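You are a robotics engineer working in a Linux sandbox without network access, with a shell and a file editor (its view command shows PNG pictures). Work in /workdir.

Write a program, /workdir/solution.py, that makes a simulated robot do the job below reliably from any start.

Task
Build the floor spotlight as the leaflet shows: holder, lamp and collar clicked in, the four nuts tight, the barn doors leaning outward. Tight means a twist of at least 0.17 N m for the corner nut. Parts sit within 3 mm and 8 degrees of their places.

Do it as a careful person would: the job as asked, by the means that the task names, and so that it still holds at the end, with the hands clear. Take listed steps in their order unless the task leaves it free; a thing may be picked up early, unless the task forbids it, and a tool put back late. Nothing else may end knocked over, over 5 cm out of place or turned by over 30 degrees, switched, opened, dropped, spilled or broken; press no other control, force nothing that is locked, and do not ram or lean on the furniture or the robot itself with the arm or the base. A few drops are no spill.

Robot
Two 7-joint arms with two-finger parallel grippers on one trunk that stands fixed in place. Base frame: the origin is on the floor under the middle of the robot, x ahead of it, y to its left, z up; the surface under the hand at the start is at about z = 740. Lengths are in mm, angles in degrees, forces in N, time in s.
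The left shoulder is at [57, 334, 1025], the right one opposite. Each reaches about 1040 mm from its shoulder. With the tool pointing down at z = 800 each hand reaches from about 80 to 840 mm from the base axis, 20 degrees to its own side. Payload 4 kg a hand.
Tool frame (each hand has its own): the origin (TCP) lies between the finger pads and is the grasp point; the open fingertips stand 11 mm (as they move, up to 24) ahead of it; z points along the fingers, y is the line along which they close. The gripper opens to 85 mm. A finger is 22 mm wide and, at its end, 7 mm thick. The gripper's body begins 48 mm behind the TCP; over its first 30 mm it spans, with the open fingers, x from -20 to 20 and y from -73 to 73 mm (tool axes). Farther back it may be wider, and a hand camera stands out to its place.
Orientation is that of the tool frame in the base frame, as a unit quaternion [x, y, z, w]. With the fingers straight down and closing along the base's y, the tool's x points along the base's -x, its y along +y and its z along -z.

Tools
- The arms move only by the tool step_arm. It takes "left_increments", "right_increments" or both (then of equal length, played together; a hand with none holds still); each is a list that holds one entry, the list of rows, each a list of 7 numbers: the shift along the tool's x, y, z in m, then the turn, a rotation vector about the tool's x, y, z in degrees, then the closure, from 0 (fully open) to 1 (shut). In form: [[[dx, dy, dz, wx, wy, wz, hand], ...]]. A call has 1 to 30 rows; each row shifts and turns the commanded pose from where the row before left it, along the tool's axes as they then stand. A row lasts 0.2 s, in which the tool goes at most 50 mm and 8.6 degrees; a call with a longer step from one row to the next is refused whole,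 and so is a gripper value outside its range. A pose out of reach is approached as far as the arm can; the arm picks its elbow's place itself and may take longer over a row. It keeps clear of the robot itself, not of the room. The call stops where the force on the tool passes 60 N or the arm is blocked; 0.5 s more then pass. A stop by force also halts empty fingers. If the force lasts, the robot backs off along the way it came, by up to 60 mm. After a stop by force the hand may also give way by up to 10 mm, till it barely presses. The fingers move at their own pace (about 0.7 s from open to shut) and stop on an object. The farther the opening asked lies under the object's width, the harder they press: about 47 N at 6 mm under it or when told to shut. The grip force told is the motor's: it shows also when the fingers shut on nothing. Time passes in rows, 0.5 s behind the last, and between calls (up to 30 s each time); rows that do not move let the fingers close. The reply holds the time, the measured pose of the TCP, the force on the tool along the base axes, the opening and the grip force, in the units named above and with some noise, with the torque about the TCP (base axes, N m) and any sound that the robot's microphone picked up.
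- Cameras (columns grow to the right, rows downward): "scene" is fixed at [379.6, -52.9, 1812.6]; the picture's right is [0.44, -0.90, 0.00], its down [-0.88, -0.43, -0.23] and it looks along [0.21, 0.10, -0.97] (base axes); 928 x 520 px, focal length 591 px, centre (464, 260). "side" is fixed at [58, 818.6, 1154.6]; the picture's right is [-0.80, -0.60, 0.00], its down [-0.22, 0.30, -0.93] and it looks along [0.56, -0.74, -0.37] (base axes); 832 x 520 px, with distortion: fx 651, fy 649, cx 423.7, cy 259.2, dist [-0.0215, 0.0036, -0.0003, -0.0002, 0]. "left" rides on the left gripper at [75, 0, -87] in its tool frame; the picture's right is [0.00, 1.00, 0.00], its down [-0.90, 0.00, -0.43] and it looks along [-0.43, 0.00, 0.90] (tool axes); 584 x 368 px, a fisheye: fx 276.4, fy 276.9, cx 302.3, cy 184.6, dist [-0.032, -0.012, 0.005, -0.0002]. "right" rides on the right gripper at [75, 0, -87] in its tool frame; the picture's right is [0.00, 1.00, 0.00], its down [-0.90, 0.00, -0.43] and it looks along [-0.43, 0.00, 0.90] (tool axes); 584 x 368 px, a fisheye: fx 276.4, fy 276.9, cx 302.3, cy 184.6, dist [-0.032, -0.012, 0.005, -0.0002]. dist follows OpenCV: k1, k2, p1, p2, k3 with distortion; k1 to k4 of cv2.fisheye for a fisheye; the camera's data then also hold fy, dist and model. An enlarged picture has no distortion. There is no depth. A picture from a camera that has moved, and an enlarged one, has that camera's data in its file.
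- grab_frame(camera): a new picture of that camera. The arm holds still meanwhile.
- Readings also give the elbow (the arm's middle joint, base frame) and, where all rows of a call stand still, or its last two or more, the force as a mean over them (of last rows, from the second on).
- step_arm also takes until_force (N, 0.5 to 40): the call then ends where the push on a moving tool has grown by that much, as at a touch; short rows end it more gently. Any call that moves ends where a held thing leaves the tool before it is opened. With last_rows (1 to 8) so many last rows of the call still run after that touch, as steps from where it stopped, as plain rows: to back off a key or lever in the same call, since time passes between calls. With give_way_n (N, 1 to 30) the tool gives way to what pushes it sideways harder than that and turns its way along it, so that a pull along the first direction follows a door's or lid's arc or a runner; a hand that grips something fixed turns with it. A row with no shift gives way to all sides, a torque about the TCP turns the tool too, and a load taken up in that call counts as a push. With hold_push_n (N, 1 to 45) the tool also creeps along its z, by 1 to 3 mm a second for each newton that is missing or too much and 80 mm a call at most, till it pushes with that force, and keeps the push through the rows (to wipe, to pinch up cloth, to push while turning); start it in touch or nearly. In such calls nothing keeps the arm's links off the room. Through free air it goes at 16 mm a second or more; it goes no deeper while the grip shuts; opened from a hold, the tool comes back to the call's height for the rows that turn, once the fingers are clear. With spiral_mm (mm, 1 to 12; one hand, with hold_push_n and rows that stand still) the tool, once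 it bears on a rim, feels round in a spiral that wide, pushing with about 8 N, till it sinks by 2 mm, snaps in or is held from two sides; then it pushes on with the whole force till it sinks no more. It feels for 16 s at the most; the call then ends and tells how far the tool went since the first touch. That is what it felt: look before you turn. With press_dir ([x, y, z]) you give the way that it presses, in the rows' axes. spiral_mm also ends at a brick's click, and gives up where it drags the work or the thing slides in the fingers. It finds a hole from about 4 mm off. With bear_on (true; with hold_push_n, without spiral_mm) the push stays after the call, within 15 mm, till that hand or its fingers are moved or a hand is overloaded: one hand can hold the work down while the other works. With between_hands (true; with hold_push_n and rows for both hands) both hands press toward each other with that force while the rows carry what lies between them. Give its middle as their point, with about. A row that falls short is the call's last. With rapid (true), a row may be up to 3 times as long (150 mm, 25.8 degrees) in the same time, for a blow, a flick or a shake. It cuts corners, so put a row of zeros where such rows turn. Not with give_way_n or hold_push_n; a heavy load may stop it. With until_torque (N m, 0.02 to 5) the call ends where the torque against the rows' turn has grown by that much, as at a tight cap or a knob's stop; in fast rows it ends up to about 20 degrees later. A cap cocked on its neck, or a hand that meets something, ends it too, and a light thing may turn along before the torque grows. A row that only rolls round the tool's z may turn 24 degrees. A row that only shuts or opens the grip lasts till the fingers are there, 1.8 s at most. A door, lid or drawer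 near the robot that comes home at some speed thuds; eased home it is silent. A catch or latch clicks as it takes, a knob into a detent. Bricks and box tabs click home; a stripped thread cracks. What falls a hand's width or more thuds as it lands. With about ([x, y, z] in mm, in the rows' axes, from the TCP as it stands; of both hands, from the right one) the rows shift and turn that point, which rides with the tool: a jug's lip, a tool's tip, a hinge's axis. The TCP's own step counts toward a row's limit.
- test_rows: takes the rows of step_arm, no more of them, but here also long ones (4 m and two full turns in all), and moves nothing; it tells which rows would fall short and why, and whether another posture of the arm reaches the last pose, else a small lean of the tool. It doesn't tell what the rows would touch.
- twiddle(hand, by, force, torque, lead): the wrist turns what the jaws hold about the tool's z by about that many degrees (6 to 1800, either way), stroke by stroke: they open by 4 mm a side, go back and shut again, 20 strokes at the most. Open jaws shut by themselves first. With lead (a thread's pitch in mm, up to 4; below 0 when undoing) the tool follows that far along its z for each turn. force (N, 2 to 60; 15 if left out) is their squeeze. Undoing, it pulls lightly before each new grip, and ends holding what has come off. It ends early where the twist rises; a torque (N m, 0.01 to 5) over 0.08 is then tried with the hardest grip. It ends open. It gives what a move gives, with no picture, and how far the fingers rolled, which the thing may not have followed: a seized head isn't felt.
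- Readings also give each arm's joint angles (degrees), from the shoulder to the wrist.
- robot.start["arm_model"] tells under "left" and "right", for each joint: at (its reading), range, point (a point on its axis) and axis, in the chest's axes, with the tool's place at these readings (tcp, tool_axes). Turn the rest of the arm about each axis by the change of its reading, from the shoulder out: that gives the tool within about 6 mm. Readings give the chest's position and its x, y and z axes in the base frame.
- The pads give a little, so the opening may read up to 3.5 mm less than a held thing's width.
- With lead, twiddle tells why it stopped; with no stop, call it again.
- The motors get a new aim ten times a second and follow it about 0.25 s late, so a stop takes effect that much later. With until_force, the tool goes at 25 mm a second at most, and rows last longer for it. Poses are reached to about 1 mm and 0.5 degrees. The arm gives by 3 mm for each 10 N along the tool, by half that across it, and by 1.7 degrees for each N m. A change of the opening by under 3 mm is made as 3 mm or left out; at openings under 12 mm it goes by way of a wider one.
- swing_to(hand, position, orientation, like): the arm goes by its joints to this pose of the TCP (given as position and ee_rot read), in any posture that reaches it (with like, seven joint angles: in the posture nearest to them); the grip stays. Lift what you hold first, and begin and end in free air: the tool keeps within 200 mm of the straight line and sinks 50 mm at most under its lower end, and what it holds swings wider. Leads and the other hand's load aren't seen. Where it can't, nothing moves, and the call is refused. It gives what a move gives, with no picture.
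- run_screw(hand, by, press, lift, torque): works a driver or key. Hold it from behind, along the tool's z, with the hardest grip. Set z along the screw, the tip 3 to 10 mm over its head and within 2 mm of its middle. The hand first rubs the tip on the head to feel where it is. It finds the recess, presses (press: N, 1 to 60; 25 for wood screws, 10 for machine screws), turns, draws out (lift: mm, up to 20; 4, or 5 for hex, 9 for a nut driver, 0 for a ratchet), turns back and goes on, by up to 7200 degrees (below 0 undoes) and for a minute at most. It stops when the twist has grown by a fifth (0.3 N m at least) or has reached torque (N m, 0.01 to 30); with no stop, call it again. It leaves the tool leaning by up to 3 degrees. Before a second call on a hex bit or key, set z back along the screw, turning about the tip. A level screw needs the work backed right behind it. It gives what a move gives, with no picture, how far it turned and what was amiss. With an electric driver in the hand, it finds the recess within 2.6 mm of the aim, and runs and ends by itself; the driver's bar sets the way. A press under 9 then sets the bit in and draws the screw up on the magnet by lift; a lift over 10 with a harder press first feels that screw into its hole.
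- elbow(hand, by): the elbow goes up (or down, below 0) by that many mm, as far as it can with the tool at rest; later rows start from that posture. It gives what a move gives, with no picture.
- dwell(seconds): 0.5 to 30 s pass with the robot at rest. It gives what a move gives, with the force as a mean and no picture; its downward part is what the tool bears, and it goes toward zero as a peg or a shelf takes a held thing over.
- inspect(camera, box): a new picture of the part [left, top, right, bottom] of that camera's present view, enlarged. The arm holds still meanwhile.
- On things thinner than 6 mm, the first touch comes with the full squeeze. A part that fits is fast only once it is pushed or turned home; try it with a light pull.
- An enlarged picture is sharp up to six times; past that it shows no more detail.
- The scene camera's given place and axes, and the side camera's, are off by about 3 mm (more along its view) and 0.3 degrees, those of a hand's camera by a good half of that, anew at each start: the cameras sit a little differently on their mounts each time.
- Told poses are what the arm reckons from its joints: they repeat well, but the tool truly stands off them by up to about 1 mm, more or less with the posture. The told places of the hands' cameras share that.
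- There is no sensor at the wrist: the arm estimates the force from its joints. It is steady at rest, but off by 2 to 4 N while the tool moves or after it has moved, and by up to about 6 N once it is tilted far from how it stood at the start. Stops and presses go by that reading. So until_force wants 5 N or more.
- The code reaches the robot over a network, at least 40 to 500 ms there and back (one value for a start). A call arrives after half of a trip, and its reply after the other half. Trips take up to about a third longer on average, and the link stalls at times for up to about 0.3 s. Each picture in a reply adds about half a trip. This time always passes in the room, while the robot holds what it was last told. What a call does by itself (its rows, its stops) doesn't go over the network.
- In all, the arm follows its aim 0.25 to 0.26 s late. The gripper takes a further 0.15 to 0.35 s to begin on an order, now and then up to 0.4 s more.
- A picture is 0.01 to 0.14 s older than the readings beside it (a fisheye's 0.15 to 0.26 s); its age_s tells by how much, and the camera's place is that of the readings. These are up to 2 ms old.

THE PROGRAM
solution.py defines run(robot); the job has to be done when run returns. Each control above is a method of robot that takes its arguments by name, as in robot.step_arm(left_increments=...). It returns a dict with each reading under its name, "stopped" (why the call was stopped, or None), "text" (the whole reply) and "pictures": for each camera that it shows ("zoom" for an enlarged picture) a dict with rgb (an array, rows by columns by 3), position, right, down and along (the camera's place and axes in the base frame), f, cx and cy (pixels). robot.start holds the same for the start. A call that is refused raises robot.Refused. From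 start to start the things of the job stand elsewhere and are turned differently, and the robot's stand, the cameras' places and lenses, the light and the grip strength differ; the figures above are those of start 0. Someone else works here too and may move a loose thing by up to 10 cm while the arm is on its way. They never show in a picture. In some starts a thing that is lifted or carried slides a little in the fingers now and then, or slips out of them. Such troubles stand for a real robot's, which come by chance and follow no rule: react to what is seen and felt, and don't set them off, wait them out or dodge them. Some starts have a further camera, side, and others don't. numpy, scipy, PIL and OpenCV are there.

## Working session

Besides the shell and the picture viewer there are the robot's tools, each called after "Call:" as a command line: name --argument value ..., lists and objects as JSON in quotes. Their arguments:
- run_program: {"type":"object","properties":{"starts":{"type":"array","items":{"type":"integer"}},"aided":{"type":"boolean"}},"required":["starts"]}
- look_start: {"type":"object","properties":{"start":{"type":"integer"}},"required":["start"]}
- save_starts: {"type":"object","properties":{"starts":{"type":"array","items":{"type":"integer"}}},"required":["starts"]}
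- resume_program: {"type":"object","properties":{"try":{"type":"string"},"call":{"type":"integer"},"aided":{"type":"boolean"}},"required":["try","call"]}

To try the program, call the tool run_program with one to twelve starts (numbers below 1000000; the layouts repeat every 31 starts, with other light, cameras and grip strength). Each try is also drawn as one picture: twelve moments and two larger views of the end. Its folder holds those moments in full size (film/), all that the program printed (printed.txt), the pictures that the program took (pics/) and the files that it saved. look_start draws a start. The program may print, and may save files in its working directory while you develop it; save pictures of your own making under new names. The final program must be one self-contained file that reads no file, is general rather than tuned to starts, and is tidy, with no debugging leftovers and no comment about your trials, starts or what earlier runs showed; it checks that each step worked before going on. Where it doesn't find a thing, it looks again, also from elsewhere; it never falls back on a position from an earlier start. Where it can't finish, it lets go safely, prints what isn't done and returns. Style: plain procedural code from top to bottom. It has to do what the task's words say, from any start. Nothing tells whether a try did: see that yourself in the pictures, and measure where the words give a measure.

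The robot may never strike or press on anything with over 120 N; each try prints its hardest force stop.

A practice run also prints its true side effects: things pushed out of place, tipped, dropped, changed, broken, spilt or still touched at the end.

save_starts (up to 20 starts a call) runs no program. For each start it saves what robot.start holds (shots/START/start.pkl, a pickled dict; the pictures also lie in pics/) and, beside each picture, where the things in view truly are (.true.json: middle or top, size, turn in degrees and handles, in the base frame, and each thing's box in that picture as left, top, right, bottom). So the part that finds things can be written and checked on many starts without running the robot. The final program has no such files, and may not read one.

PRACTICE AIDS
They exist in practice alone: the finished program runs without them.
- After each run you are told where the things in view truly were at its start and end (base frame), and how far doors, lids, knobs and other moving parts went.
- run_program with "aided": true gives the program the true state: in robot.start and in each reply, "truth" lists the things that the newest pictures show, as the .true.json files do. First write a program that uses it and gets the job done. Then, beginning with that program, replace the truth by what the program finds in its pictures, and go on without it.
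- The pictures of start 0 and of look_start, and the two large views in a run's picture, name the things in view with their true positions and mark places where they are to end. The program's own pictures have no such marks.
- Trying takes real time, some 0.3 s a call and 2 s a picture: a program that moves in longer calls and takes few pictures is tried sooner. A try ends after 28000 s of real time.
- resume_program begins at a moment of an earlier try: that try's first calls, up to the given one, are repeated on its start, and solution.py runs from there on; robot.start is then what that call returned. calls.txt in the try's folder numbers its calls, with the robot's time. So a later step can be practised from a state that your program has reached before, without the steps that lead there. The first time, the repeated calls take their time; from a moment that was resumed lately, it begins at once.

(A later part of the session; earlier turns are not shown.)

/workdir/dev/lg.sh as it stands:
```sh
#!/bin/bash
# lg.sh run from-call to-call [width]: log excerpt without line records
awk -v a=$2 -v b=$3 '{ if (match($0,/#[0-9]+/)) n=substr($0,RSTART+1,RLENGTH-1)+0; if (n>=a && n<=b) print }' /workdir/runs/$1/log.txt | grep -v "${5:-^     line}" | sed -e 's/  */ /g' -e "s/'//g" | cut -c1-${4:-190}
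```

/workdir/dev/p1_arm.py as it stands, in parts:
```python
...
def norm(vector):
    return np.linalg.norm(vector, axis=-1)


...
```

View /workdir/tmp/m.png

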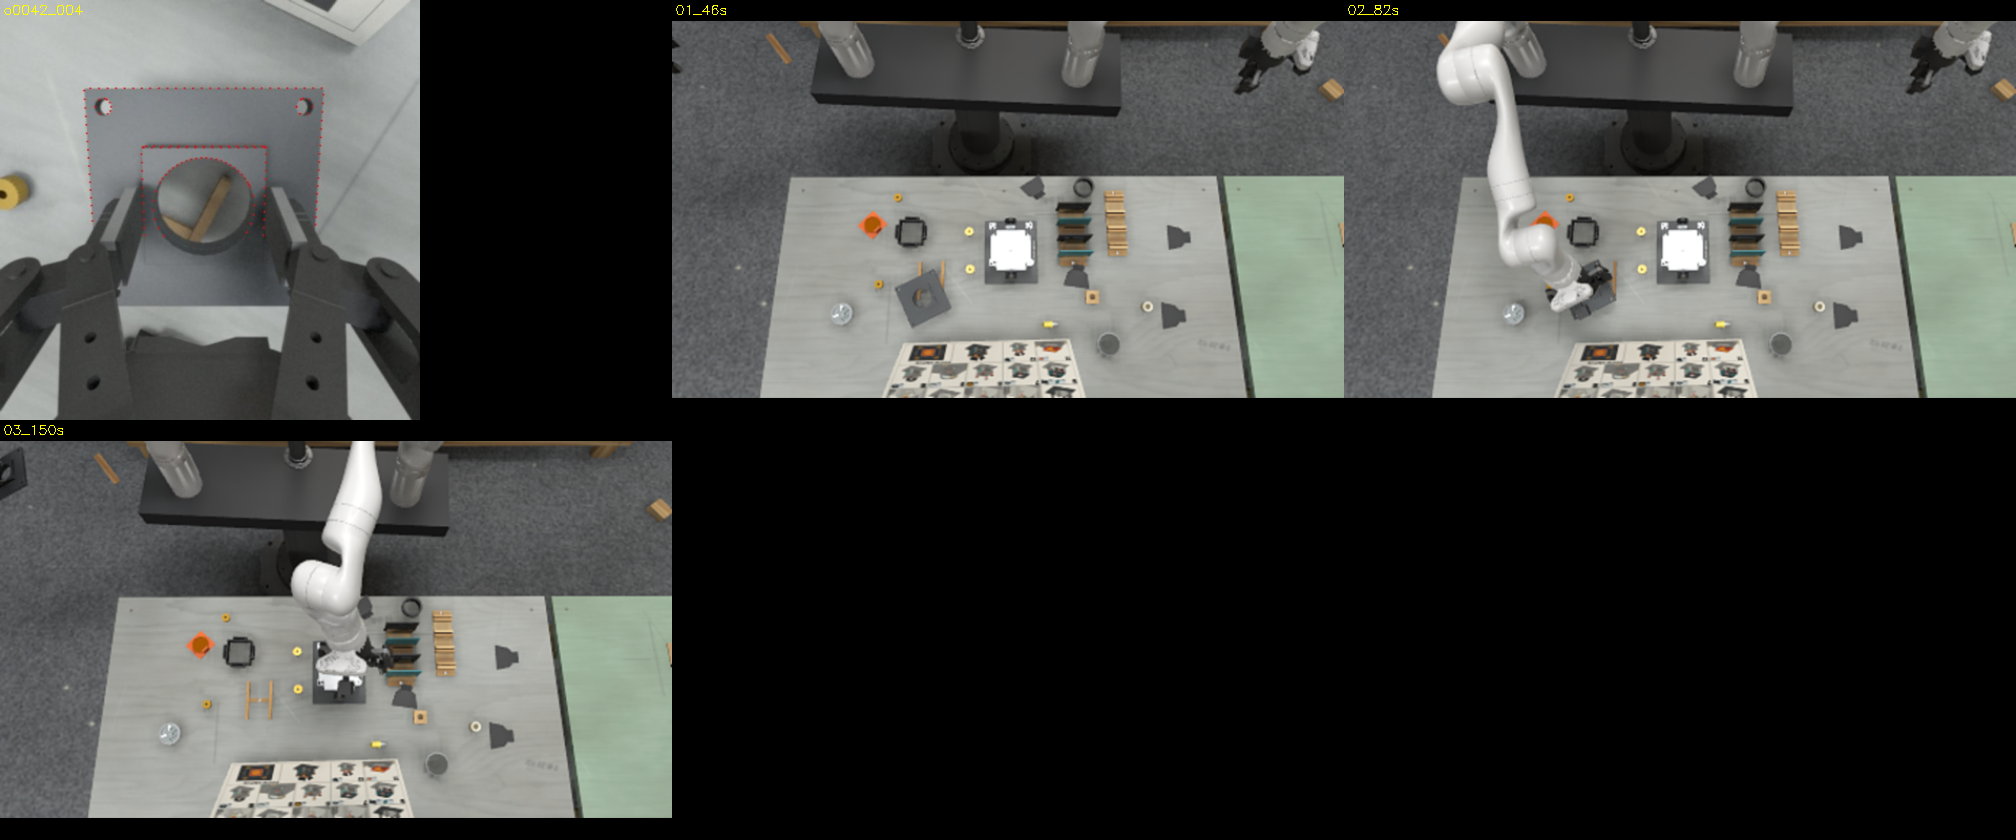

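```bash
cd /workdir; dev/lg.sh 025_start19 56 330 200 "^     line\|^   travel" | head -150
```

```text
STEP 8 mount #57
STEP 14 collar #57
 plan 1.9 first:right lean0 w82 gap25 gc0.8 last:right lean0 w82 gap12 gc0.8 0.5s
 > refine #60 t104 real130
 locate collar 0.86 at [711.4 -476.8 751.5] moved [-5.0 4.6 -0.7] [-0.0 -0.0 -0.0] o0062_010.jpg 0.1s
STEP 14 collar #62
 plan -1.1 first:right lean0 w82 gap25 gc0.8 last:right lean0 w82 gap12 gc0.8 0.2s
 > pick_up #62 t106 real132
 locate collar 0.88 at [711.2 -476.9 751.5] moved [-0.3 -0.0 0.1] [0.1 0.0 0.0] o0066_011.jpg 0.0s
 #68 t115 step_arm {until_force: 8} [711.1 -476.4 761.4] F [0.4 1.6 0.6] w 85.1 
 shut right 81.9 F [0.0 1.6 0.4]
 #70 t119 step_arm {} [711.1 -477.3 801.7] F [0.5 2.0 0.4] w 70.4 stopped in row 5 (right hand): the held thing left the tool; the commanded pose is now the measured one
 !! pick_up the collar has slipped
 > recover #70 t119 real145
 > put_aside #70 t119 real145
 > set_down #70 t119 real145
 #71 t120 step_arm {} [710.9 -477.2 802.2] F [0.2 2.1 1.2] w 0.0 stopped in row 1 (right hand): the held thing left the tool; the commanded pose is now the measured one
 !! set_down the arm was stopped on its way
 !! put_aside the arm was stopped on its way
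 !! recover the arm was stopped on its way
 > recover #71 t120 real146
 > study #71 t120 real146
STEP 14 collar #78
 plan 1.9 first:right lean0 w82 gap25 gc0.8 last:right lean0 w82 gap12 gc0.8 0.3s
 > refine #80 t141 real163
 locate collar 0.85 at [693.1 -488.6 751.5] moved [-0.0 -0.4 -1.0] [0.0 -0.1 -0.1] o0082_012.jpg 0.1s
STEP 14 collar #82
 plan -1.1 first:right lean0 w82 gap25 gc0.8 last:right lean0 w82 gap12 gc0.8 0.2s
 > pick_up #82 t142 real166
 locate collar 0.89 at [693.1 -488.8 751.5] moved [0.0 -0.2 0.0] [-0.1 -0.0 0.0] o0086_013.jpg 0.0s
 #88 t151 step_arm {until_force: 8} [693.2 -488.8 760.1] F [-1.3 2.0 2.4] w 84.8 
 shut right 81.9 F [-1.4 1.6 3.1]
 locate collar 0.90 at [693.3 -489.2 791.5] moved [0.1 -0.4 -0.1] [-0.2 -0.0 -0.1] o0092_014.jpg 0.1s
STEP 14 collar #92
 plan 0.0 last:right lean0 w82 gap12 gc0.8 0.0s
 > put_home #92 t156 real182
 locate chassis 0.75 at [684.5 -76.5 805.4] moved [-0.4 -0.1 0.3] [0.0 0.0 0.0] o0096_015.jpg 0.2s
 locate mount 0.89 at [684.2 -75.9 860.0] moved [-0.2 0.5 -0.2] [-0.0 0.0 0.1] o0096_016.jpg 0.0s
 truth off [0.8 0.9 1.0] tilt 0 mine 0 yaw -91.0 mine 90
 locate collar 0.87 at [619.0 -75.2 897.3] moved [-0.0 -0.4 0.1] [0.1 0.0 -0.1] o0098_017.jpg 0.1s
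 #103 t173 step_arm {until_force: 8} [684.8 -75.4 884.0] F [-0.1 1.9 3.0] w 81.9 
 > check_seat #105 t176 real214
 locate collar 0.81 at [685.1 -75.4 874.4] moved [0.5 0.3 -0.1] [-0.3 0.1 0.0] o0107_018.jpg 0.0s
 locate collar 0.81 at [685.1 -75.4 874.4] moved [0.9 0.4 -1.2] [-0.1 0.0 -0.1] o0107_019.jpg 0.0s
STEP 14 collar #107
 > click_in #107 t178 real216
 locate chassis 0.54 at [684.6 -76.4 805.2] moved [0.1 0.1 -0.2] [0.0 0.0 -0.1] o0111_020.jpg 0.1s
 locate collar 0.81 at [685.2 -76.1 874.1] moved [0.8 -0.4 1.0] [-0.0 0.1 -0.0] o0111_021.jpg 0.0s
 #115 t193 step_arm {until_force: 6} [685.5 -76.5 906.8] F [0.3 0.5 2.1] w 56.3 stopped in row 4 (right hand): the force on the tool changed by as much as was asked; the commanded pose now lies on the
 #116 t195 step_arm {hold_push_n: 12.0} [685.7 -76.2 906.3] F [-1.1 -1.5 12.4] w 56.8 
 #117 t197 step_arm {hold_push_n: 12.0} [685.5 -76.3 906.4] F [-0.3 -0.3 11.4] w 56.8 
 #118 t199 step_arm {hold_push_n: 18.0} [685.4 -76.4 905.9] F [-3.6 -3.0 18.3] w 54.1 heard: snap
 #119 t201 step_arm {} [685.2 -76.2 906.6] F [-1.7 -0.1 4.6] w 52.0 stopped in row 3 (right hand): the held thing left the tool; the commanded pose is now the measured one
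STEP 14 collar #121
STEP 16 leaf #121
 > make_sure #121 t204 real247
 > study #121 t204 real247
STEP 16 leaf #130
 > make_sure #130 t224 real264
 > study #130 t224 real264
STEP 16 leaf #137
 > make_sure #137 t236 real275
 > study #137 t236 real275
STEP 16 leaf #144
 > make_sure #144 t247 real288
 > study #144 t247 real288
STEP 16 leaf #151
 plan 10.4 first:left lean1 w59 gap12 gc0.4 taken w3 7.2s
 > refine #153 t271 real315
 locate leaf 0.82 at [751.6 316.6 744.1] moved [-0.4 -0.4 0.0] [-0.0 -0.0 0.2] o0155_022.jpg 0.2s
 truth off [0.4 0.4 -0.1] tilt 114 mine 115 yaw 28.0 mine 28
 locate reflector 0.75 at [737.5 227.1 754.7] moved [1.4 0.9 -0.2] [0.2 -0.1 1.3] o0155_023.jpg 0.1s
 truth off [-0.5 -0.1 0.3] tilt 0 mine 0 yaw -65.0 mine 2
STEP 16 leaf #155
 plan 7.4 first:left lean0 w59 gap10 gc0.4 taken w3 6.9s
 > pick_up #155 t272 real325
 locate leaf 0.82 at [751.7 316.5 743.6] moved [0.0 -0.1 -0.5] [0.1 -0.5 -0.2] o0159_024.jpg 0.0s
 truth off [0.3 0.5 0.4] tilt 114 mine 114 yaw 28.0 mine 28
 #161 t287 step_arm {until_force: 8} [749.2 315.4 757.8] F [-0.5 0.4 -0.8] w 67.2 
 shut left 11.2 F [-2.7 0.4 10.5]
 !! pick_up the leaf could not be gripped
 > recover #164 t294 real343
STEP 16 leaf #164
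 > make_sure #164 t294 real343
 > study #164 t294 real343
STEP 16 leaf #171
 plan 10.5 first:left lean7 w59 gap12 gc0.4 taken w3 6.8s
 > refine #173 t316 real369
 locate leaf 0.79 at [517.3 162.0 746.7] moved [0.2 -0.1 1.4] [-0.2 -1.2 -0.1] o0175_025.jpg 0.1s
 truth off [-0.3 0.0 -0.7] tilt 111 mine 110 yaw 121.0 mine 120
 locate leaf rack 0.61 at [612.9 236.7 750.5] moved [0.9 0.8 0.2] [0.1 -0.0 0.1] o0175_026.jpg 0.1s
 locate panel rack 0.67 at [642.0 116.2 754.3] moved [1.0 0.2 0.0] [0.0 0.1 -0.3] o0175_027.jpg 0.1s
 locate plain panel 0.99 at [620.3 116.8 784.9] moved [0.3 0.2 0.1] [0.5 -0.6 -0.5] o0175_028.jpg 0.1s
 truth off [0.7 -0.8 1.1] tilt 0 mine 1 yaw -91.0 mine 88
 locate louvred panel 0.76 at [579.1 118.2 783.8] moved [1.1 0.8 -0.9] [0.1 0.2 -0.0] o0175_029.jpg 0.0s
 truth off [-0.1 -1.2 2.2] tilt 0 mine 0 yaw -91.0 mine 89
STEP 16 leaf #175
 plan 7.5 first:left lean7 w59 gap14 gc0.4 taken w3 5.5s
 > pick_up #175 t317 real377
 locate leaf 0.78 at [517.0 161.7 746.5] moved [-0.2 -0.2 -0.2] [0.1 0.1 -0.2] o0179_030.jpg 0.1s
 truth off [-0.0 0.3 -0.5] tilt 111 mine 110 yaw 121.0 mine 120
 #181 t332 step_arm {until_force: 8} [516.8 164.0 764.0] F [-0.5 -1.8 0.9] w 67.2 
 shut left 4.8 F [0.2 -1.1 2.6]
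 !! pick_up the leaf could not be gripped
 > recover #184 t337 real394
STEP 16 leaf #184
 > make_sure #184 t337 real394
 > study #184 t337 real394
STEP 16 leaf #191
 plan 10.4 first:left lean0 w59 gap10 gc0.4 taken w3 5.6s
 > refine #193 t358 real416
 locate leaf 0.78 at [511.6 165.8 743.7] moved [-0.1 0.3 -0.3] [-0.1 -0.0 0.0] o0195_031.jpg 0.1s
 truth off [-0.6 -0.8 0.3] tilt 114 mine 114 yaw 117.0 mine 117
STEP 16 leaf #195
 plan 7.9 first:left lean8 w30 gap25 gc1.1 taken w3 6.1s
 > refine #197 t371 real430
 locate leaf 0.79 at [511.5 165.4 744.3] moved [-0.1 -0.3 0.6] [-0.0 -0.0 -0.0] o0199_032.jpg 0.1s
 truth off [-0.5 -0.4 -0.3] tilt 114 mine 114 yaw 117.0 mine 117
STEP 16 leaf #199
 plan 7.4 first:left lean0 w59 gap10 gc0.4 taken w3 5.4s
 > pick_up #199 t372 real438
 locate leaf 0.83 at [511.4 165.6 743.9] moved [-0.1 0.2 -0.4] [-0.3 -0.2 0.1] o0203_033.jpg 0.0s
 truth off [-0.4 -0.6 0.1] tilt 114 mine 114 yaw 117.0 mine 117
 #205 t389 step_arm {until_force: 8} [512.7 164.2 759.1] F [0.9 -1.2 1.7] w 67.2 
 shut left 34.4 F [-17.2 -2.7 19.9]
 !! pick_up the leaf could not be gripped
 > recover #208 t396 real461
STEP 16 leaf #208
 > make_sure #208 t396 real461
 > study #208 t396 real461
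STEP 16 leaf #215
 plan 10.9 first:left lean7 w30 gap25 gc1.1 taken w3 5.5s
 > refine #217 t422 real493
 locate leaf 0.74 at [514.4 171.5 744.4] moved [-0.2 -0.1 0.1] [-0.0 -0.0 -0.1] o0219_034.jpg 0.1s
 truth off [-0.4 -0.5 -0.4] tilt 114 mine 115 yaw 110.0 mine 110
STEP 16 leaf #219
 plan 7.9 first:left lean7 w30 gap25 gc1.1 taken w3 6.0s
 > pick_up #219 t423 real501
 locate leaf 0.74 at [514.4 171.4 744.0] moved [0.0 -0.1 -0.4] [-0.0 -0.0 -0.0] o0223_035.jpg 0.1s
 truth off [-0.4 -0.4 0.0] tilt 114 mine 115 yaw 110.0 mine 110
 #225 t438 step_arm {until_force: 8} [490.9 163.1 764.7] F [-0.7 0.2 1.1] w 38.4 
 shut left 30.1 F [-1.3 -1.5 3.2]
 locate leaf 0.85 at [514.6 171.9 782.6] moved [-0.1 -0.2 -0.3] [-0.1 -0.3 0.1] o0229_036.jpg 0.1s
 truth off [-0.6 0.1 0.4] tilt 114 mine 115 yaw 110.0 mine 110
STEP 16 leaf #229
 plan 7.8 first:left lean180 w30 gap0 gc1.1 taken w3 0.8s
 > pass_over #229 t443 real518
 locate leaf 0.87 at [520.9 -80.5 979.8] moved [1.0 0.6 0.1] [0.1 -0.1 -0.2] o0233_037.jpg 0.1s
 truth off [-0.9 0.5 0.2] tilt 100 mine 100 yaw -58.0 mine -58
 locate leaf 0.63 at [519.4 -80.7 979.7] moved [-1.4 -0.3 -0.1] [0.0 -0.7 0.6] o0238_038.jpg 0.0s
```

```bash
cd /workdir; for r in 2 9 24 19; do echo "== $r"; grep -h "plan\|shut\|!!\|pass_over\|put_home\|set_down\|pick_up" runs/025_start$r/log.txt | sed -e 's/  */ /g' | cut -c1-130 | awk '/plan/{p=$0;next} /> /{print $0 " ::" p; next} {print}' | tail -n +7 | grep -v "put_home.*plan 0.0 last:left lean[0-9]* w[5-8]" ; done
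```

```text
== 2
 > pick_up #96 t145 real203 :: plan -1.0 first:right lean8 w82 gap25 gc0.8 last:right lean8 w82 gap11 gc0.8 0.2s
 shut right 82.0 F [1.0 0.2 1.6]
 > put_home #106 t160 real220 :: plan 0.0 last:right lean8 w82 gap11 gc0.8 0.0s
 > pick_up #147 t232 real331 :: plan -0.2 first:left lean0 w4 gap25 gc0.7 last:left lean0 w4 gap7 gc0.7 0.2s
 shut left 4.0 F [-0.1 -1.7 -0.1]
 > put_home #157 t244 real346 :: plan 0.0 last:left lean0 w4 gap8 gc0.7 0.0s
 > pick_up #204 t316 real436 :: plan 5.4 first:left lean8 w30 gap10 gc1.1 taken w3 3.2s
 shut left 30.0 F [-1.2 -0.3 1.2]
 > pass_over #214 t332 real452 :: plan 5.1 first:left lean180 w30 gap0 gc1.1 taken w3 0.8s
 shut right 2.4 F [-1.0 0.2 1.7]
 > put_home #233 t367 real511 :: plan 0.0 last:right lean38 w3 gap16 gc0.5 0.0s
 > pick_up #254 t408 real560 :: plan 5.4 first:left lean9 w30 gap5 gc1.2 taken w3 2.3s
 shut left 29.6 F [-0.1 -0.3 1.1]
 > pass_over #264 t422 real574 :: plan 4.8 first:left lean180 w30 gap0 gc1.2 taken w3 0.6s
 shut right 2.4 F [-1.1 1.2 4.4]
 > put_home #283 t458 real620 :: plan 0.0 last:right lean23 w3 gap18 gc0.5 0.0s
 > pick_up #308 t502 real676 :: plan 7.8 first:left lean1 w30 gap1 gc1.5 taken w3 1.5s
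 shut left 30.0 F [-1.1 -0.4 0.7]
 > pass_over #318 t516 real690 :: plan 5.2 first:left lean180 w30 gap0 gc1.5 taken w3 0.6s
 shut right 2.4 F [0.3 -0.4 3.6]
 > put_home #336 t550 real738 :: plan 0.0 last:right lean24 w3 gap19 gc0.6 0.0s
 !! check_seat the leaf is not in its seat
 !! put_home the leaf is not in its seat
 > pick_up #354 t572 real774 :: plan -1.0 first:right lean23 w3 gap12 gc0.5 last:right lean24 w3 gap10 gc0.5 2.5s
 shut right 2.4 F [-0.4 3.4 3.5]
 > put_home #364 t587 real793 :: plan 0.0 last:right lean25 w3 gap11 gc0.5 0.0s
 > pick_up #387 t638 real895 :: plan 7.7 first:left lean20 w30 gap3 gc1.2 taken w3 0.7s
 shut left 30.0 F [-0.5 -0.1 3.5]
 > pass_over #397 t652 real909 :: plan 6.5 first:left lean180 w30 gap0 gc1.2 taken w3 0.6s
 shut right 2.4 F [-1.1 -0.1 3.5]
 > put_home #415 t690 real958 :: plan 0.0 last:right lean63 w3 gap15 gc0.6 0.0s
 !! check_seat the leaf is not in its seat
 !! put_home the leaf is not in its seat
 > pick_up #440 t743 real1036 :: plan 1.6 first:left lean60 w3 gap21 gc0.6 last:left lean63 w3 gap17 gc0.6 0.7s
 shut left 2.4 F [-4.1 0.8 4.3]
 > put_home #450 t755 real1054 :: plan 0.0 last:left lean63 w3 gap18 gc0.6 0.0s
 !! put_home the leaf will not go in
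 > put_home #463 t785 real1122 :: plan 0.0 last:left lean63 w3 gap17 gc0.6 0.0s
 !! put_home the leaf will not go in
 > put_home #476 t814 real1193 :: plan 0.0 last:left lean63 w3 gap17 gc0.6 0.0s
== 9
 > pick_up #146 t265 real380 :: plan 4.8 first:left lean8 w30 gap25 gc1.1 taken w3 4.3s
 shut left 30.1 F [-0.2 0.9 2.5]
 > pass_over #156 t282 real397 :: plan 4.7 first:left lean180 w30 gap0 gc1.1 taken w3 0.5s
 shut right 2.4 F [0.9 2.3 -1.8]
 > put_home #173 t316 real450 :: plan 0.0 last:right lean23 w3 gap21 gc0.5 0.0s
 > pick_up #195 t357 real512 :: plan 6.4 first:left lean17 w30 gap10 gc1.5 taken w3 3.4s
 shut left 30.1 F [-0.7 0.6 3.3]
 > pass_over #205 t373 real528 :: plan 5.3 first:left lean180 w30 gap0 gc1.5 taken w3 0.8s
 shut right 2.4 F [2.0 0.5 1.1]
 > pass_over #224 t411 real583 :: plan 12.5 first:right lean180 w3 gap0 gc0.5 taken w3 1.1s
 shut left 2.4 F [1.5 1.8 1.9]
 > pass_over #242 t451 real636 :: plan 8.4 first:left lean180 w3 gap0 gc0.5 taken w3 1.0s
 shut right 2.4 F [1.8 2.1 1.0]
 > put_home #260 t484 real679 :: plan 0.0 last:right lean25 w3 gap21 gc0.5 0.0s
 !! put_home the leaf will not go in
 > put_home #272 t505 real715 :: plan 0.0 last:right lean25 w3 gap21 gc0.5 0.0s
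 !! check_seat the leaf is not in its seat
 !! put_home the leaf is not in its seat
 > pick_up #291 t537 real779 :: plan -1.2 first:right lean28 w3 gap25 gc0.5 last:right lean24 w3 gap21 gc0.5 1.6s
 shut right 2.4 F [1.4 1.5 0.4]
 > put_home #301 t551 real796 :: plan 0.0 last:right lean24 w3 gap6 gc0.5 0.0s
 !! check_seat the leaf is not in its seat
 !! put_home the leaf is not in its seat
 > pick_up #323 t593 real871 :: plan -1.2 first:left lean24 w3 gap20 gc0.5 last:left lean24 w3 gap21 gc0.5 3.9s
 shut left 0.0 F [2.1 0.0 -0.4]
 !! pick_up the leaf could not be gripped
== 24
 > pick_up #136 t195 real272 :: plan 8.1 first:left lean20 w30 gap25 gc1.1 taken w68 5.5s
 shut left 30.0 F [-1.6 -0.7 -0.4]
 > pass_over #146 t211 real290 :: plan 7.8 first:left lean180 w30 gap0 gc1.1 taken w68 0.5s
 shut right 68.0 F [2.7 -3.1 4.5]
 > put_home #165 t246 real338 :: plan 0.0 last:right lean22 w68 gap25 gc3.8 0.0s
 !! check_seat the leaf is not in its seat
 !! put_home the leaf is not in its seat
 > pick_up #183 t275 real386 :: plan 1.7 first:right lean65 w3 gap14 gc0.5 last:right lean63 w3 gap15 gc0.5 5.0s
 shut right 2.4 F [1.5 -1.6 4.5]
 > put_home #193 t291 real403 :: plan 0.0 last:right lean63 w3 gap15 gc0.5 0.0s
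 > pick_up #215 t331 real460 :: plan 7.9 first:left lean48 w30 gap1 gc1.2 taken w3 2.4s
 shut left 30.0 F [-1.9 -0.1 1.3]
 > pass_over #225 t345 real477 :: plan 5.0 first:left lean180 w30 gap0 gc1.2 taken w3 0.5s
 shut right 2.4 F [2.6 -2.0 5.3]
 > put_home #242 t378 real525 :: plan 0.0 last:right lean38 w3 gap15 gc0.5 0.0s
 !! check_seat the leaf is not in its seat
 !! put_home the leaf is not in its seat
 > pick_up #264 t419 real583 :: plan -1.3 first:left lean24 w3 gap25 gc0.5 last:left lean24 w3 gap21 gc0.5 1.5s
 shut left 2.4 F [-1.3 -0.8 2.8]
 > pass_over #274 t432 real601 :: plan 12.8 first:left lean180 w3 gap0 gc0.5 taken w3 1.0s
 shut right 2.4 F [2.0 -1.7 3.6]
 > pass_over #292 t465 real650 :: plan 8.8 first:right lean180 w3 gap0 gc0.5 taken w3 2.9s
 shut left 2.4 F [-2.7 1.0 0.2]
 > put_home #309 t495 real696 :: plan 0.0 last:left lean38 w3 gap15 gc0.5 0.0s
 !! put_home the leaf will not go in
 > put_home #322 t527 real769 :: plan 0.0 last:left lean46 w3 gap11 gc0.5 0.0s
 !! check_seat the leaf is not in its seat
 !! put_home the leaf is not in its seat
 !! refine the leaf is not where it was
== 19
 > set_down #70 t119 real145 :: plan -1.1 first:right lean0 w82 gap25 gc0.8 last:right lean0 w82 gap12 gc0.8 0.2s
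 !! set_down the arm was stopped on its way
 !! put_aside the arm was stopped on its way
 !! recover the arm was stopped on its way
 > pick_up #82 t142 real166 :: plan -1.1 first:right lean0 w82 gap25 gc0.8 last:right lean0 w82 gap12 gc0.8 0.2s
 shut right 81.9 F [-1.4 1.6 3.1]
 > put_home #92 t156 real182 :: plan 0.0 last:right lean0 w82 gap12 gc0.8 0.0s
 > pick_up #155 t272 real325 :: plan 7.4 first:left lean0 w59 gap10 gc0.4 taken w3 6.9s
 shut left 11.2 F [-2.7 0.4 10.5]
 !! pick_up the leaf could not be gripped
 > pick_up #175 t317 real377 :: plan 7.5 first:left lean7 w59 gap14 gc0.4 taken w3 5.5s
 shut left 4.8 F [0.2 -1.1 2.6]
 !! pick_up the leaf could not be gripped
 > pick_up #199 t372 real438 :: plan 7.4 first:left lean0 w59 gap10 gc0.4 taken w3 5.4s
 shut left 34.4 F [-17.2 -2.7 19.9]
 !! pick_up the leaf could not be gripped
 > pick_up #219 t423 real501 :: plan 7.9 first:left lean7 w30 gap25 gc1.1 taken w3 6.0s
 shut left 30.1 F [-1.3 -1.5 3.2]
 > pass_over #229 t443 real518 :: plan 7.8 first:left lean180 w30 gap0 gc1.1 taken w3 0.8s
 shut right 2.4 F [-2.8 1.2 2.1]
 > put_home #249 t486 real574 :: plan 0.0 last:right lean75 w3 gap14 gc0.6 0.0s
 !! check_seat the leaf is not in its seat
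 !! put_home the leaf is not in its seat
```

```bash
cd /workdir; cat > tmp/sl.py <<'E'
import re,glob,sys
import numpy as np
for f in sorted(glob.glob('runs/%s_start*/log.txt'%sys.argv[1])):
    L=open(f).read().split('\n'); ctx=''; kind=''; shut=False
    for i,l in enumerate(L):
        if l.startswith('STEP'): kind=' '.join(l.split()[2:-1])
        if '  > ' in l: ctx=l.split()[1]; shut=False
        if 'shut' in l: shut=True
        m=re.match(r'\s+locate (.*?) ([\d.]+) at \[(.*?)\] moved \[(.*?)\] \[(.*?)\] (\S+)',l)
        if m and m[1]==kind and (ctx=='put_home' or shut):
            mv=np.array(m[4].split(),float); rt=np.array(m[5].split(),float)
            if np.linalg.norm(mv)>1.2 or np.linalg.norm(rt)>2: print(f.split('/')[1],ctx,m[1],m[2],mv,rt,m[6],L[i+1].strip() if 'truth' in L[i+1] else '')
E
python3 tmp/sl.py 025 | cut -c1-200
```

```text
025_start19 put_home leaf 0.44 [-0.5  0.3 -1. ] [ 2.9  1.  -1. ] o0254_043.jpg truth off [0.4 1.7 0.4] tilt 2 mine 3 yaw -91.0 mine -92
025_start19 put_home leaf 0.43 [-0.7  0.7 -1.5] [ 2.9  0.6 -1.1] o0254_044.jpg truth off [0.6 1.2 0.9] tilt 2 mine 3 yaw -91.0 mine -92
025_start2 pick_up leaf 0.74 [-1.4  1.5 -1.6] [-1.2 -2.2  0.4] o0264_052.jpg truth off [0.3 -0.3 1.1] tilt 109 mine 110 yaw 44.0 mine 45
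025_start2 pick_up leaf 0.56 [ -7.3   5.9 -12.9] [  0.9 -34.5 -15.2] o0364_076.jpg truth off [5.8 -5.3 13.2] tilt 1 mine 34 yaw -180.0 mine 163
025_start2 put_home leaf 0.64 [-2.8  0.5 -0.4] [  0.9 -16.4  -7.3] o0369_080.jpg truth off [1.3 0.8 -0.0] tilt 2 mine 16 yaw -179.0 mine 173
025_start21 pick_up louvred panel 0.32 [-0.4 -9.3  8.6] [ 1.4 -0.1  0. ] o0070_019.jpg truth off [0.3 12.1 -8.9] tilt 0 mine 1 yaw -92.0 mine -92
025_start21 put_home louvred panel 0.73 [-7.9  0.2 13.2] [ 0.1 10.3 -0.6] o0075_022.jpg truth off [10.9 0.2 -18.5] tilt 1 mine 10 yaw 179.0 mine 178
025_start24 pass_over leaf 0.72 [-1.   0.6 -2.3] [-0.9  0.1  0.4] o0165_023.jpg truth off [1.2 -1.0 2.8] tilt 42 mine 42 yaw -9.0 mine -9
025_start24 put_home leaf 0.76 [-0.6  0.3 -1.3] [-0.3  0.1  0.3] o0170_026.jpg truth off [1.9 -2.0 2.9] tilt 1 mine 0 yaw -99.0 mine -99
025_start24 pick_up leaf 0.56 [-2.3 -0.6 -1.2] [ -3.6 -19.    8.1] o0274_051.jpg truth off [7.3 -2.1 -1.9] tilt 1 mine 21 yaw -10.0 mine 0
025_start24 put_home leaf 0.85 [-19.    5.6   4.8] [ 1.2 10.  -4. ] o0314_061.jpg truth off [23.6 -7.9 -7.1] tilt 20 mine 10 yaw -19.0 mine -14
025_start3 pick_up lamp 0.17 [ 0.  1. -1.] [ 0.2  0.3 -1.5] o0106_021.jpg truth off [2.9 5.5 3.0] tilt 109 mine 108 yaw -63.0 mine 58
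025_start3 pick_up lamp 0.42 [ 6.7 -9.1 12.8] [17.7 11.1 -2.4] o0106_022.jpg truth off [-3.8 15.5 -10.6] tilt 109 mine 126 yaw -63.0 mine 54
025_start3 pick_up lamp 0.28 [  0.6  -3.2 -13.5] [-32.6 -19.6   0.6] o0106_023.jpg truth off [0.0 7.5 16.1] tilt 109 mine 71 yaw -63.0 mine 50
025_start3 pick_up lamp 0.39 [  7.2 -10.1  12.3] [20.9 12.4 -2.4] o0106_024.jpg truth off [-2.4 18.9 -10.3] tilt 109 mine 126 yaw -63.0 mine 63
025_start3 pick_up lamp 0.51 [-1.3 -1.  -0.9] [1.4 0.5 6.6] o0130_029.jpg truth off [1.6 -0.0 0.7] tilt 109 mine 111 yaw -79.0 mine 126
025_start3 pick_up lamp 0.31 [0.3 0.  0.3] [ 1.   0.7 -3.5] o0130_030.jpg truth off [2.7 0.4 -0.5] tilt 109 mine 111 yaw -79.0 mine 140
025_start5 tighten nut 0.15 [-0.2 -0.1  1.2] [ 0. -0.  0.] o0209_018.jpg 
025_start5 tighten nut 0.69 [-0.8 -0.9  2.2] [ 0.1 -0.1 -0. ] o0256_021.jpg 
025_start5 tighten nut 0.70 [-0.4  0.4  1.2] [-0.  0. -0.] o0274_023.jpg 
025_start5 tighten nut 0.89 [-0.4 -0.4  1.1] [ 0.1 -0.   0. ] o0567_051.jpg 
025_start7 put_home louvred panel 0.67 [-3.3 -0.4 -5.8] [-3.  24.9  0.2] o0279_054.jpg truth off [4.2 -1.1 5.9] tilt 0 mine 25 yaw -173.0 mine -173
025_start9 pass_over leaf 0.65 [13.5  5.4 -1.1] [-4.8 10.4 13.9] o0224_039.jpg truth off [-14.0 -4.2 1.1] tilt 82 mine 76 yaw -14.0 mine 2
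025_start9 put_home leaf 0.47 [1.2 0.4 0.1] [-0.3 -2.  -0.4] o0265_049.jpg truth off [8.9 2.2 2.3] tilt 16 mine 2 yaw -158.0 mine -166
025_start9 pick_up leaf 0.59 [-6.5 -7.2 11.8] [ 1.3 -4.2 -2.2] o0301_058.jpg truth off [2.4 5.7 -8.8] tilt 20 mine 5 yaw -160.0 mine -172
```

```bash
cd /workdir; dev/lg.sh 025_start5 56 900 170 "^     line\|^   travel\|truth off\|shut" | grep -v "STEP\|plan\|> refine\|> pick_up" | head -110
```

```text
 locate nut 0.61 at [544.1 -38.2 747.5] moved [-4.6 -1.4 0.5] [-0.0 0.0 -0.0] o0060_010.jpg 0.0s
 locate nut 0.67 at [544.1 -38.2 747.6] moved [0.1 0.0 0.1] [-0.1 0.1 -0.0] o0064_011.jpg 0.0s
 #66 t106 step_arm {until_force: 8} [543.2 -42.0 767.9] F [-1.0 0.2 1.0] w 30.4 
 locate nut 0.88 at [543.6 -38.0 788.0] moved [-0.1 0.2 0.3] [-0.6 0.1 0.0] o0070_012.jpg 0.0s
 > put_home #70 t111 real148
 locate chassis 0.70 at [708.2 21.5 805.7] moved [-0.1 -0.2 0.1] [0.0 -0.0 0.0] o0073_013.jpg 0.1s
 locate nut 0.88 at [762.7 -18.3 892.4] moved [0.1 -0.0 0.2] [-0.1 0.1 0.0] o0075_014.jpg 0.0s
 #80 t125 step_arm {until_force: 8} [758.1 -18.3 895.3] F [0.0 -1.8 6.2] w 21.1 
 #81 t131 step_arm {hold_push_n: 12, spiral_mm: 2.5} [756.8 -19.6 894.8] F [0.6 -0.4 -0.7] w 21.1 the right tool went since the first touch: [-1.2, -1.3, -0.3] | stopped 
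 > check_seat #83 t134 real195
 locate nut 0.70 at [761.8 -20.0 876.5] moved [-0.2 -0.2 0.6] [0.1 0.2 0.0] o0085_015.jpg 0.0s
 locate nut 0.71 at [761.7 -20.0 876.4] moved [-0.5 -1.4 1.6] [0.2 0.1 0.0] o0085_016.jpg 0.0s
 > tighten #85 t135 real197
 locate chassis 0.85 at [708.1 20.4 805.7] moved [-0.1 -1.1 0.0] [-0.0 -0.0 -0.7] o0089_017.jpg 0.2s
 #91 t146 step_arm {until_force: 8} [759.9 -28.4 889.9] F [-0.9 0.8 0.2] w 30.4 
 #202 t411 step_arm {} [753.8 -18.7 898.1] F [-5.7 -0.3 -0.2] w 22.0 stops so far: 1 | stopped in row 2 (right hand): the arm was blocked; the commanded pose is now the m
 locate nut 0.15 at [761.3 -20.4 869.7] moved [-0.2 -0.1 1.2] [0.0 -0.0 0.0] o0209_018.jpg 0.0s
 !! tighten the nut is not tight
 > recover #209 t419 real780
 > tighten #209 t419 real780
 locate chassis 0.17 at [708.4 21.9 805.7] moved [0.3 1.6 0.0] [0.0 0.0 -0.8] o0214_019.jpg 0.1s
 > find_chassis #214 t426 real788
 > survey #214 t426 real788
 !! tighten the chassis is not where it was
 > recover #226 t435 real803
 > tighten #226 t435 real803
 locate chassis 0.80 at [714.3 24.7 805.9] moved [-4.4 -2.4 -0.0] [0.0 -0.0 -0.0] o0231_020.jpg 0.1s
 #233 t454 step_arm {until_force: 8} [756.3 -33.2 889.3] F [0.6 -0.6 -0.8] w 28.8 stops so far: 1
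 locate nut 0.69 at [757.7 -26.7 871.0] moved [-0.8 -0.9 2.2] [0.1 -0.1 -0.0] o0256_021.jpg 0.0s
 !! tighten the nut is not tight
 > recover #256 t488 real865
 > tighten #256 t488 real865
 locate chassis 0.81 at [714.1 23.8 805.9] moved [-0.2 -1.0 -0.1] [0.0 -0.0 -0.5] o0260_022.jpg 0.1s
 #262 t499 step_arm {until_force: 8} [756.0 -35.2 890.7] F [0.1 0.6 -0.7] w 28.8 stops so far: 1
 locate nut 0.70 at [757.4 -26.8 869.9] moved [-0.4 0.4 1.2] [-0.0 0.0 -0.0] o0274_023.jpg 0.0s
 locate nut 0.63 at [518.1 -297.6 746.9] moved [-2.5 1.0 -0.1] [0.0 -0.0 0.0] o0282_024.jpg 0.0s
 locate nut 0.61 at [518.3 -298.1 746.8] moved [0.2 -0.5 -0.1] [0.1 -0.0 0.0] o0286_025.jpg 0.0s
 #288 t545 step_arm {until_force: 8} [518.6 -293.6 765.3] F [-0.7 -1.6 3.0] w 30.4 stops so far: 1
 locate nut 0.81 at [518.4 -298.7 786.5] moved [-0.4 -0.1 -0.4] [0.5 -0.1 -0.0] o0292_026.jpg 0.0s
 > put_home #292 t550 real928
 locate chassis 0.69 at [712.8 25.0 805.6] moved [-1.2 1.2 -0.2] [0.0 0.0 -0.1] o0295_027.jpg 0.1s
 locate nut 0.84 at [763.4 67.6 892.3] moved [-0.3 0.1 0.2] [-0.0 0.3 0.0] o0297_028.jpg 0.0s
 #302 t564 step_arm {until_force: 8} [759.4 67.6 893.6] F [-1.7 -0.3 5.6] w 21.6 stops so far: 1
 > check_seat #304 t568 real956
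 locate nut 0.67 at [764.4 68.6 874.9] moved [-0.0 0.2 -0.1] [0.0 0.4 0.0] o0306_029.jpg 0.0s
 locate nut 0.67 at [764.4 68.6 874.7] moved [0.4 -0.1 0.1] [0.1 0.2 -0.0] o0306_030.jpg 0.0s
 > tighten #306 t569 real958
 locate chassis 0.56 at [713.4 25.0 805.6] moved [0.5 -0.0 -0.0] [0.0 0.0 -0.0] o0310_031.jpg 0.1s
 #312 t576 step_arm {until_force: 8} [757.8 64.2 890.5] F [0.1 -0.7 2.4] w 30.4 stops so far: 1
 locate nut 0.66 at [765.2 68.9 867.8] moved [0.7 0.4 -0.5] [-0.0 0.1 0.0] o0400_032.jpg 0.0s
 locate nut 0.86 at [539.5 138.8 746.1] moved [1.8 0.1 -0.9] [-0.0 0.0 -0.1] o0404_033.jpg 0.0s
 locate louvred panel 0.72 at [582.6 202.6 785.2] moved [0.5 -0.5 0.2] [0.3 0.4 -0.3] o0404_034.jpg 0.0s
 locate nut 0.87 at [539.6 138.7 746.0] moved [0.0 -0.1 -0.0] [0.0 0.0 -0.0] o0408_035.jpg 0.0s
 #410 t826 step_arm {until_force: 8} [539.4 138.8 763.2] F [-0.3 -0.1 2.4] w 30.8 stops so far: 1
 locate nut 0.86 at [540.2 138.9 785.8] moved [0.2 0.3 -0.3] [-0.3 0.4 0.0] o0414_036.jpg 0.0s
 > put_home #414 t830 real1339
 locate chassis 0.72 at [713.5 25.4 805.1] moved [0.1 0.4 -0.5] [-0.0 -0.0 -0.5] o0417_037.jpg 0.0s
 locate nut 0.85 at [669.3 75.9 891.1] moved [-0.0 -0.1 -0.0] [0.2 0.1 -0.0] o0419_038.jpg 0.0s
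 #424 t844 step_arm {until_force: 8} [670.2 77.5 891.2] F [-1.4 0.6 8.4] w 21.6 stops so far: 1
 > check_seat #426 t847 real1366
 locate nut 0.88 at [670.4 77.1 873.6] moved [-0.3 0.1 -0.3] [-0.2 -0.2 -0.0] o0428_039.jpg 0.0s
 locate nut 0.88 at [670.4 77.1 873.7] moved [-0.0 0.2 -0.6] [-0.1 0.0 -0.0] o0428_040.jpg 0.0s
 > tighten #428 t848 real1368
 locate chassis 0.72 at [713.4 26.0 804.6] moved [-0.1 0.6 -0.5] [-0.0 0.0 0.0] o0432_041.jpg 0.1s
 #434 t860 step_arm {until_force: 8} [670.0 77.5 891.8] F [-0.5 -0.6 2.0] w 30.4 stops so far: 1
 locate nut 0.86 at [670.7 77.3 868.3] moved [0.3 -0.3 0.9] [0.0 0.0 0.0] o0482_042.jpg 0.0s
 locate nut 0.87 at [736.8 -377.7 747.0] moved [-0.0 -2.1 -0.0] [0.0 0.0 0.1] o0489_043.jpg 0.0s
 locate nut 0.89 at [736.9 -378.0 746.9] moved [0.1 -0.3 -0.1] [0.0 -0.0 0.0] o0493_044.jpg 0.0s
 #495 t1022 step_arm {until_force: 8} [737.1 -378.6 763.6] F [-1.0 0.0 3.2] w 29.9 stops so far: 1
 locate nut 0.89 at [736.4 -377.4 786.2] moved [-0.0 0.3 0.3] [0.8 -0.1 -0.0] o0499_045.jpg 0.0s
 > put_home #499 t1027 real1621
 locate chassis 0.68 at [713.2 25.1 804.8] moved [-0.2 -0.9 0.2] [0.0 -0.0 -0.7] o0502_046.jpg 0.0s
 locate nut 0.84 at [662.2 -16.1 891.0] moved [-0.3 0.1 0.1] [-0.8 0.8 0.0] o0504_047.jpg 0.0s
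 #509 t1044 step_arm {until_force: 8} [663.2 -18.3 892.1] F [2.8 -1.5 2.4] w 21.6 stops so far: 1 | stopped in row 3 (right hand): the force on the tool changed by as muc
 > check_seat #511 t1046 real1648
 locate nut 0.89 at [662.9 -18.3 874.7] moved [-0.1 0.1 -0.7] [0.4 -0.1 -0.0] o0513_048.jpg 0.0s
 locate nut 0.89 at [662.6 -18.4 874.1] moved [1.3 -1.0 0.1] [0.4 0.1 -0.0] o0513_049.jpg 0.0s
 > tighten #513 t1048 real1650
 locate chassis 0.76 at [715.5 25.1 805.5] moved [2.3 -0.0 0.7] [-0.0 -0.2 1.0] o0517_050.jpg 0.1s
 #519 t1059 step_arm {until_force: 8} [664.2 -18.7 891.4] F [-0.8 0.5 0.2] w 30.4 stops so far: 1
 locate nut 0.89 at [663.8 -18.6 869.4] moved [-0.4 -0.4 1.1] [0.1 -0.0 0.0] o0567_051.jpg 0.0s
```

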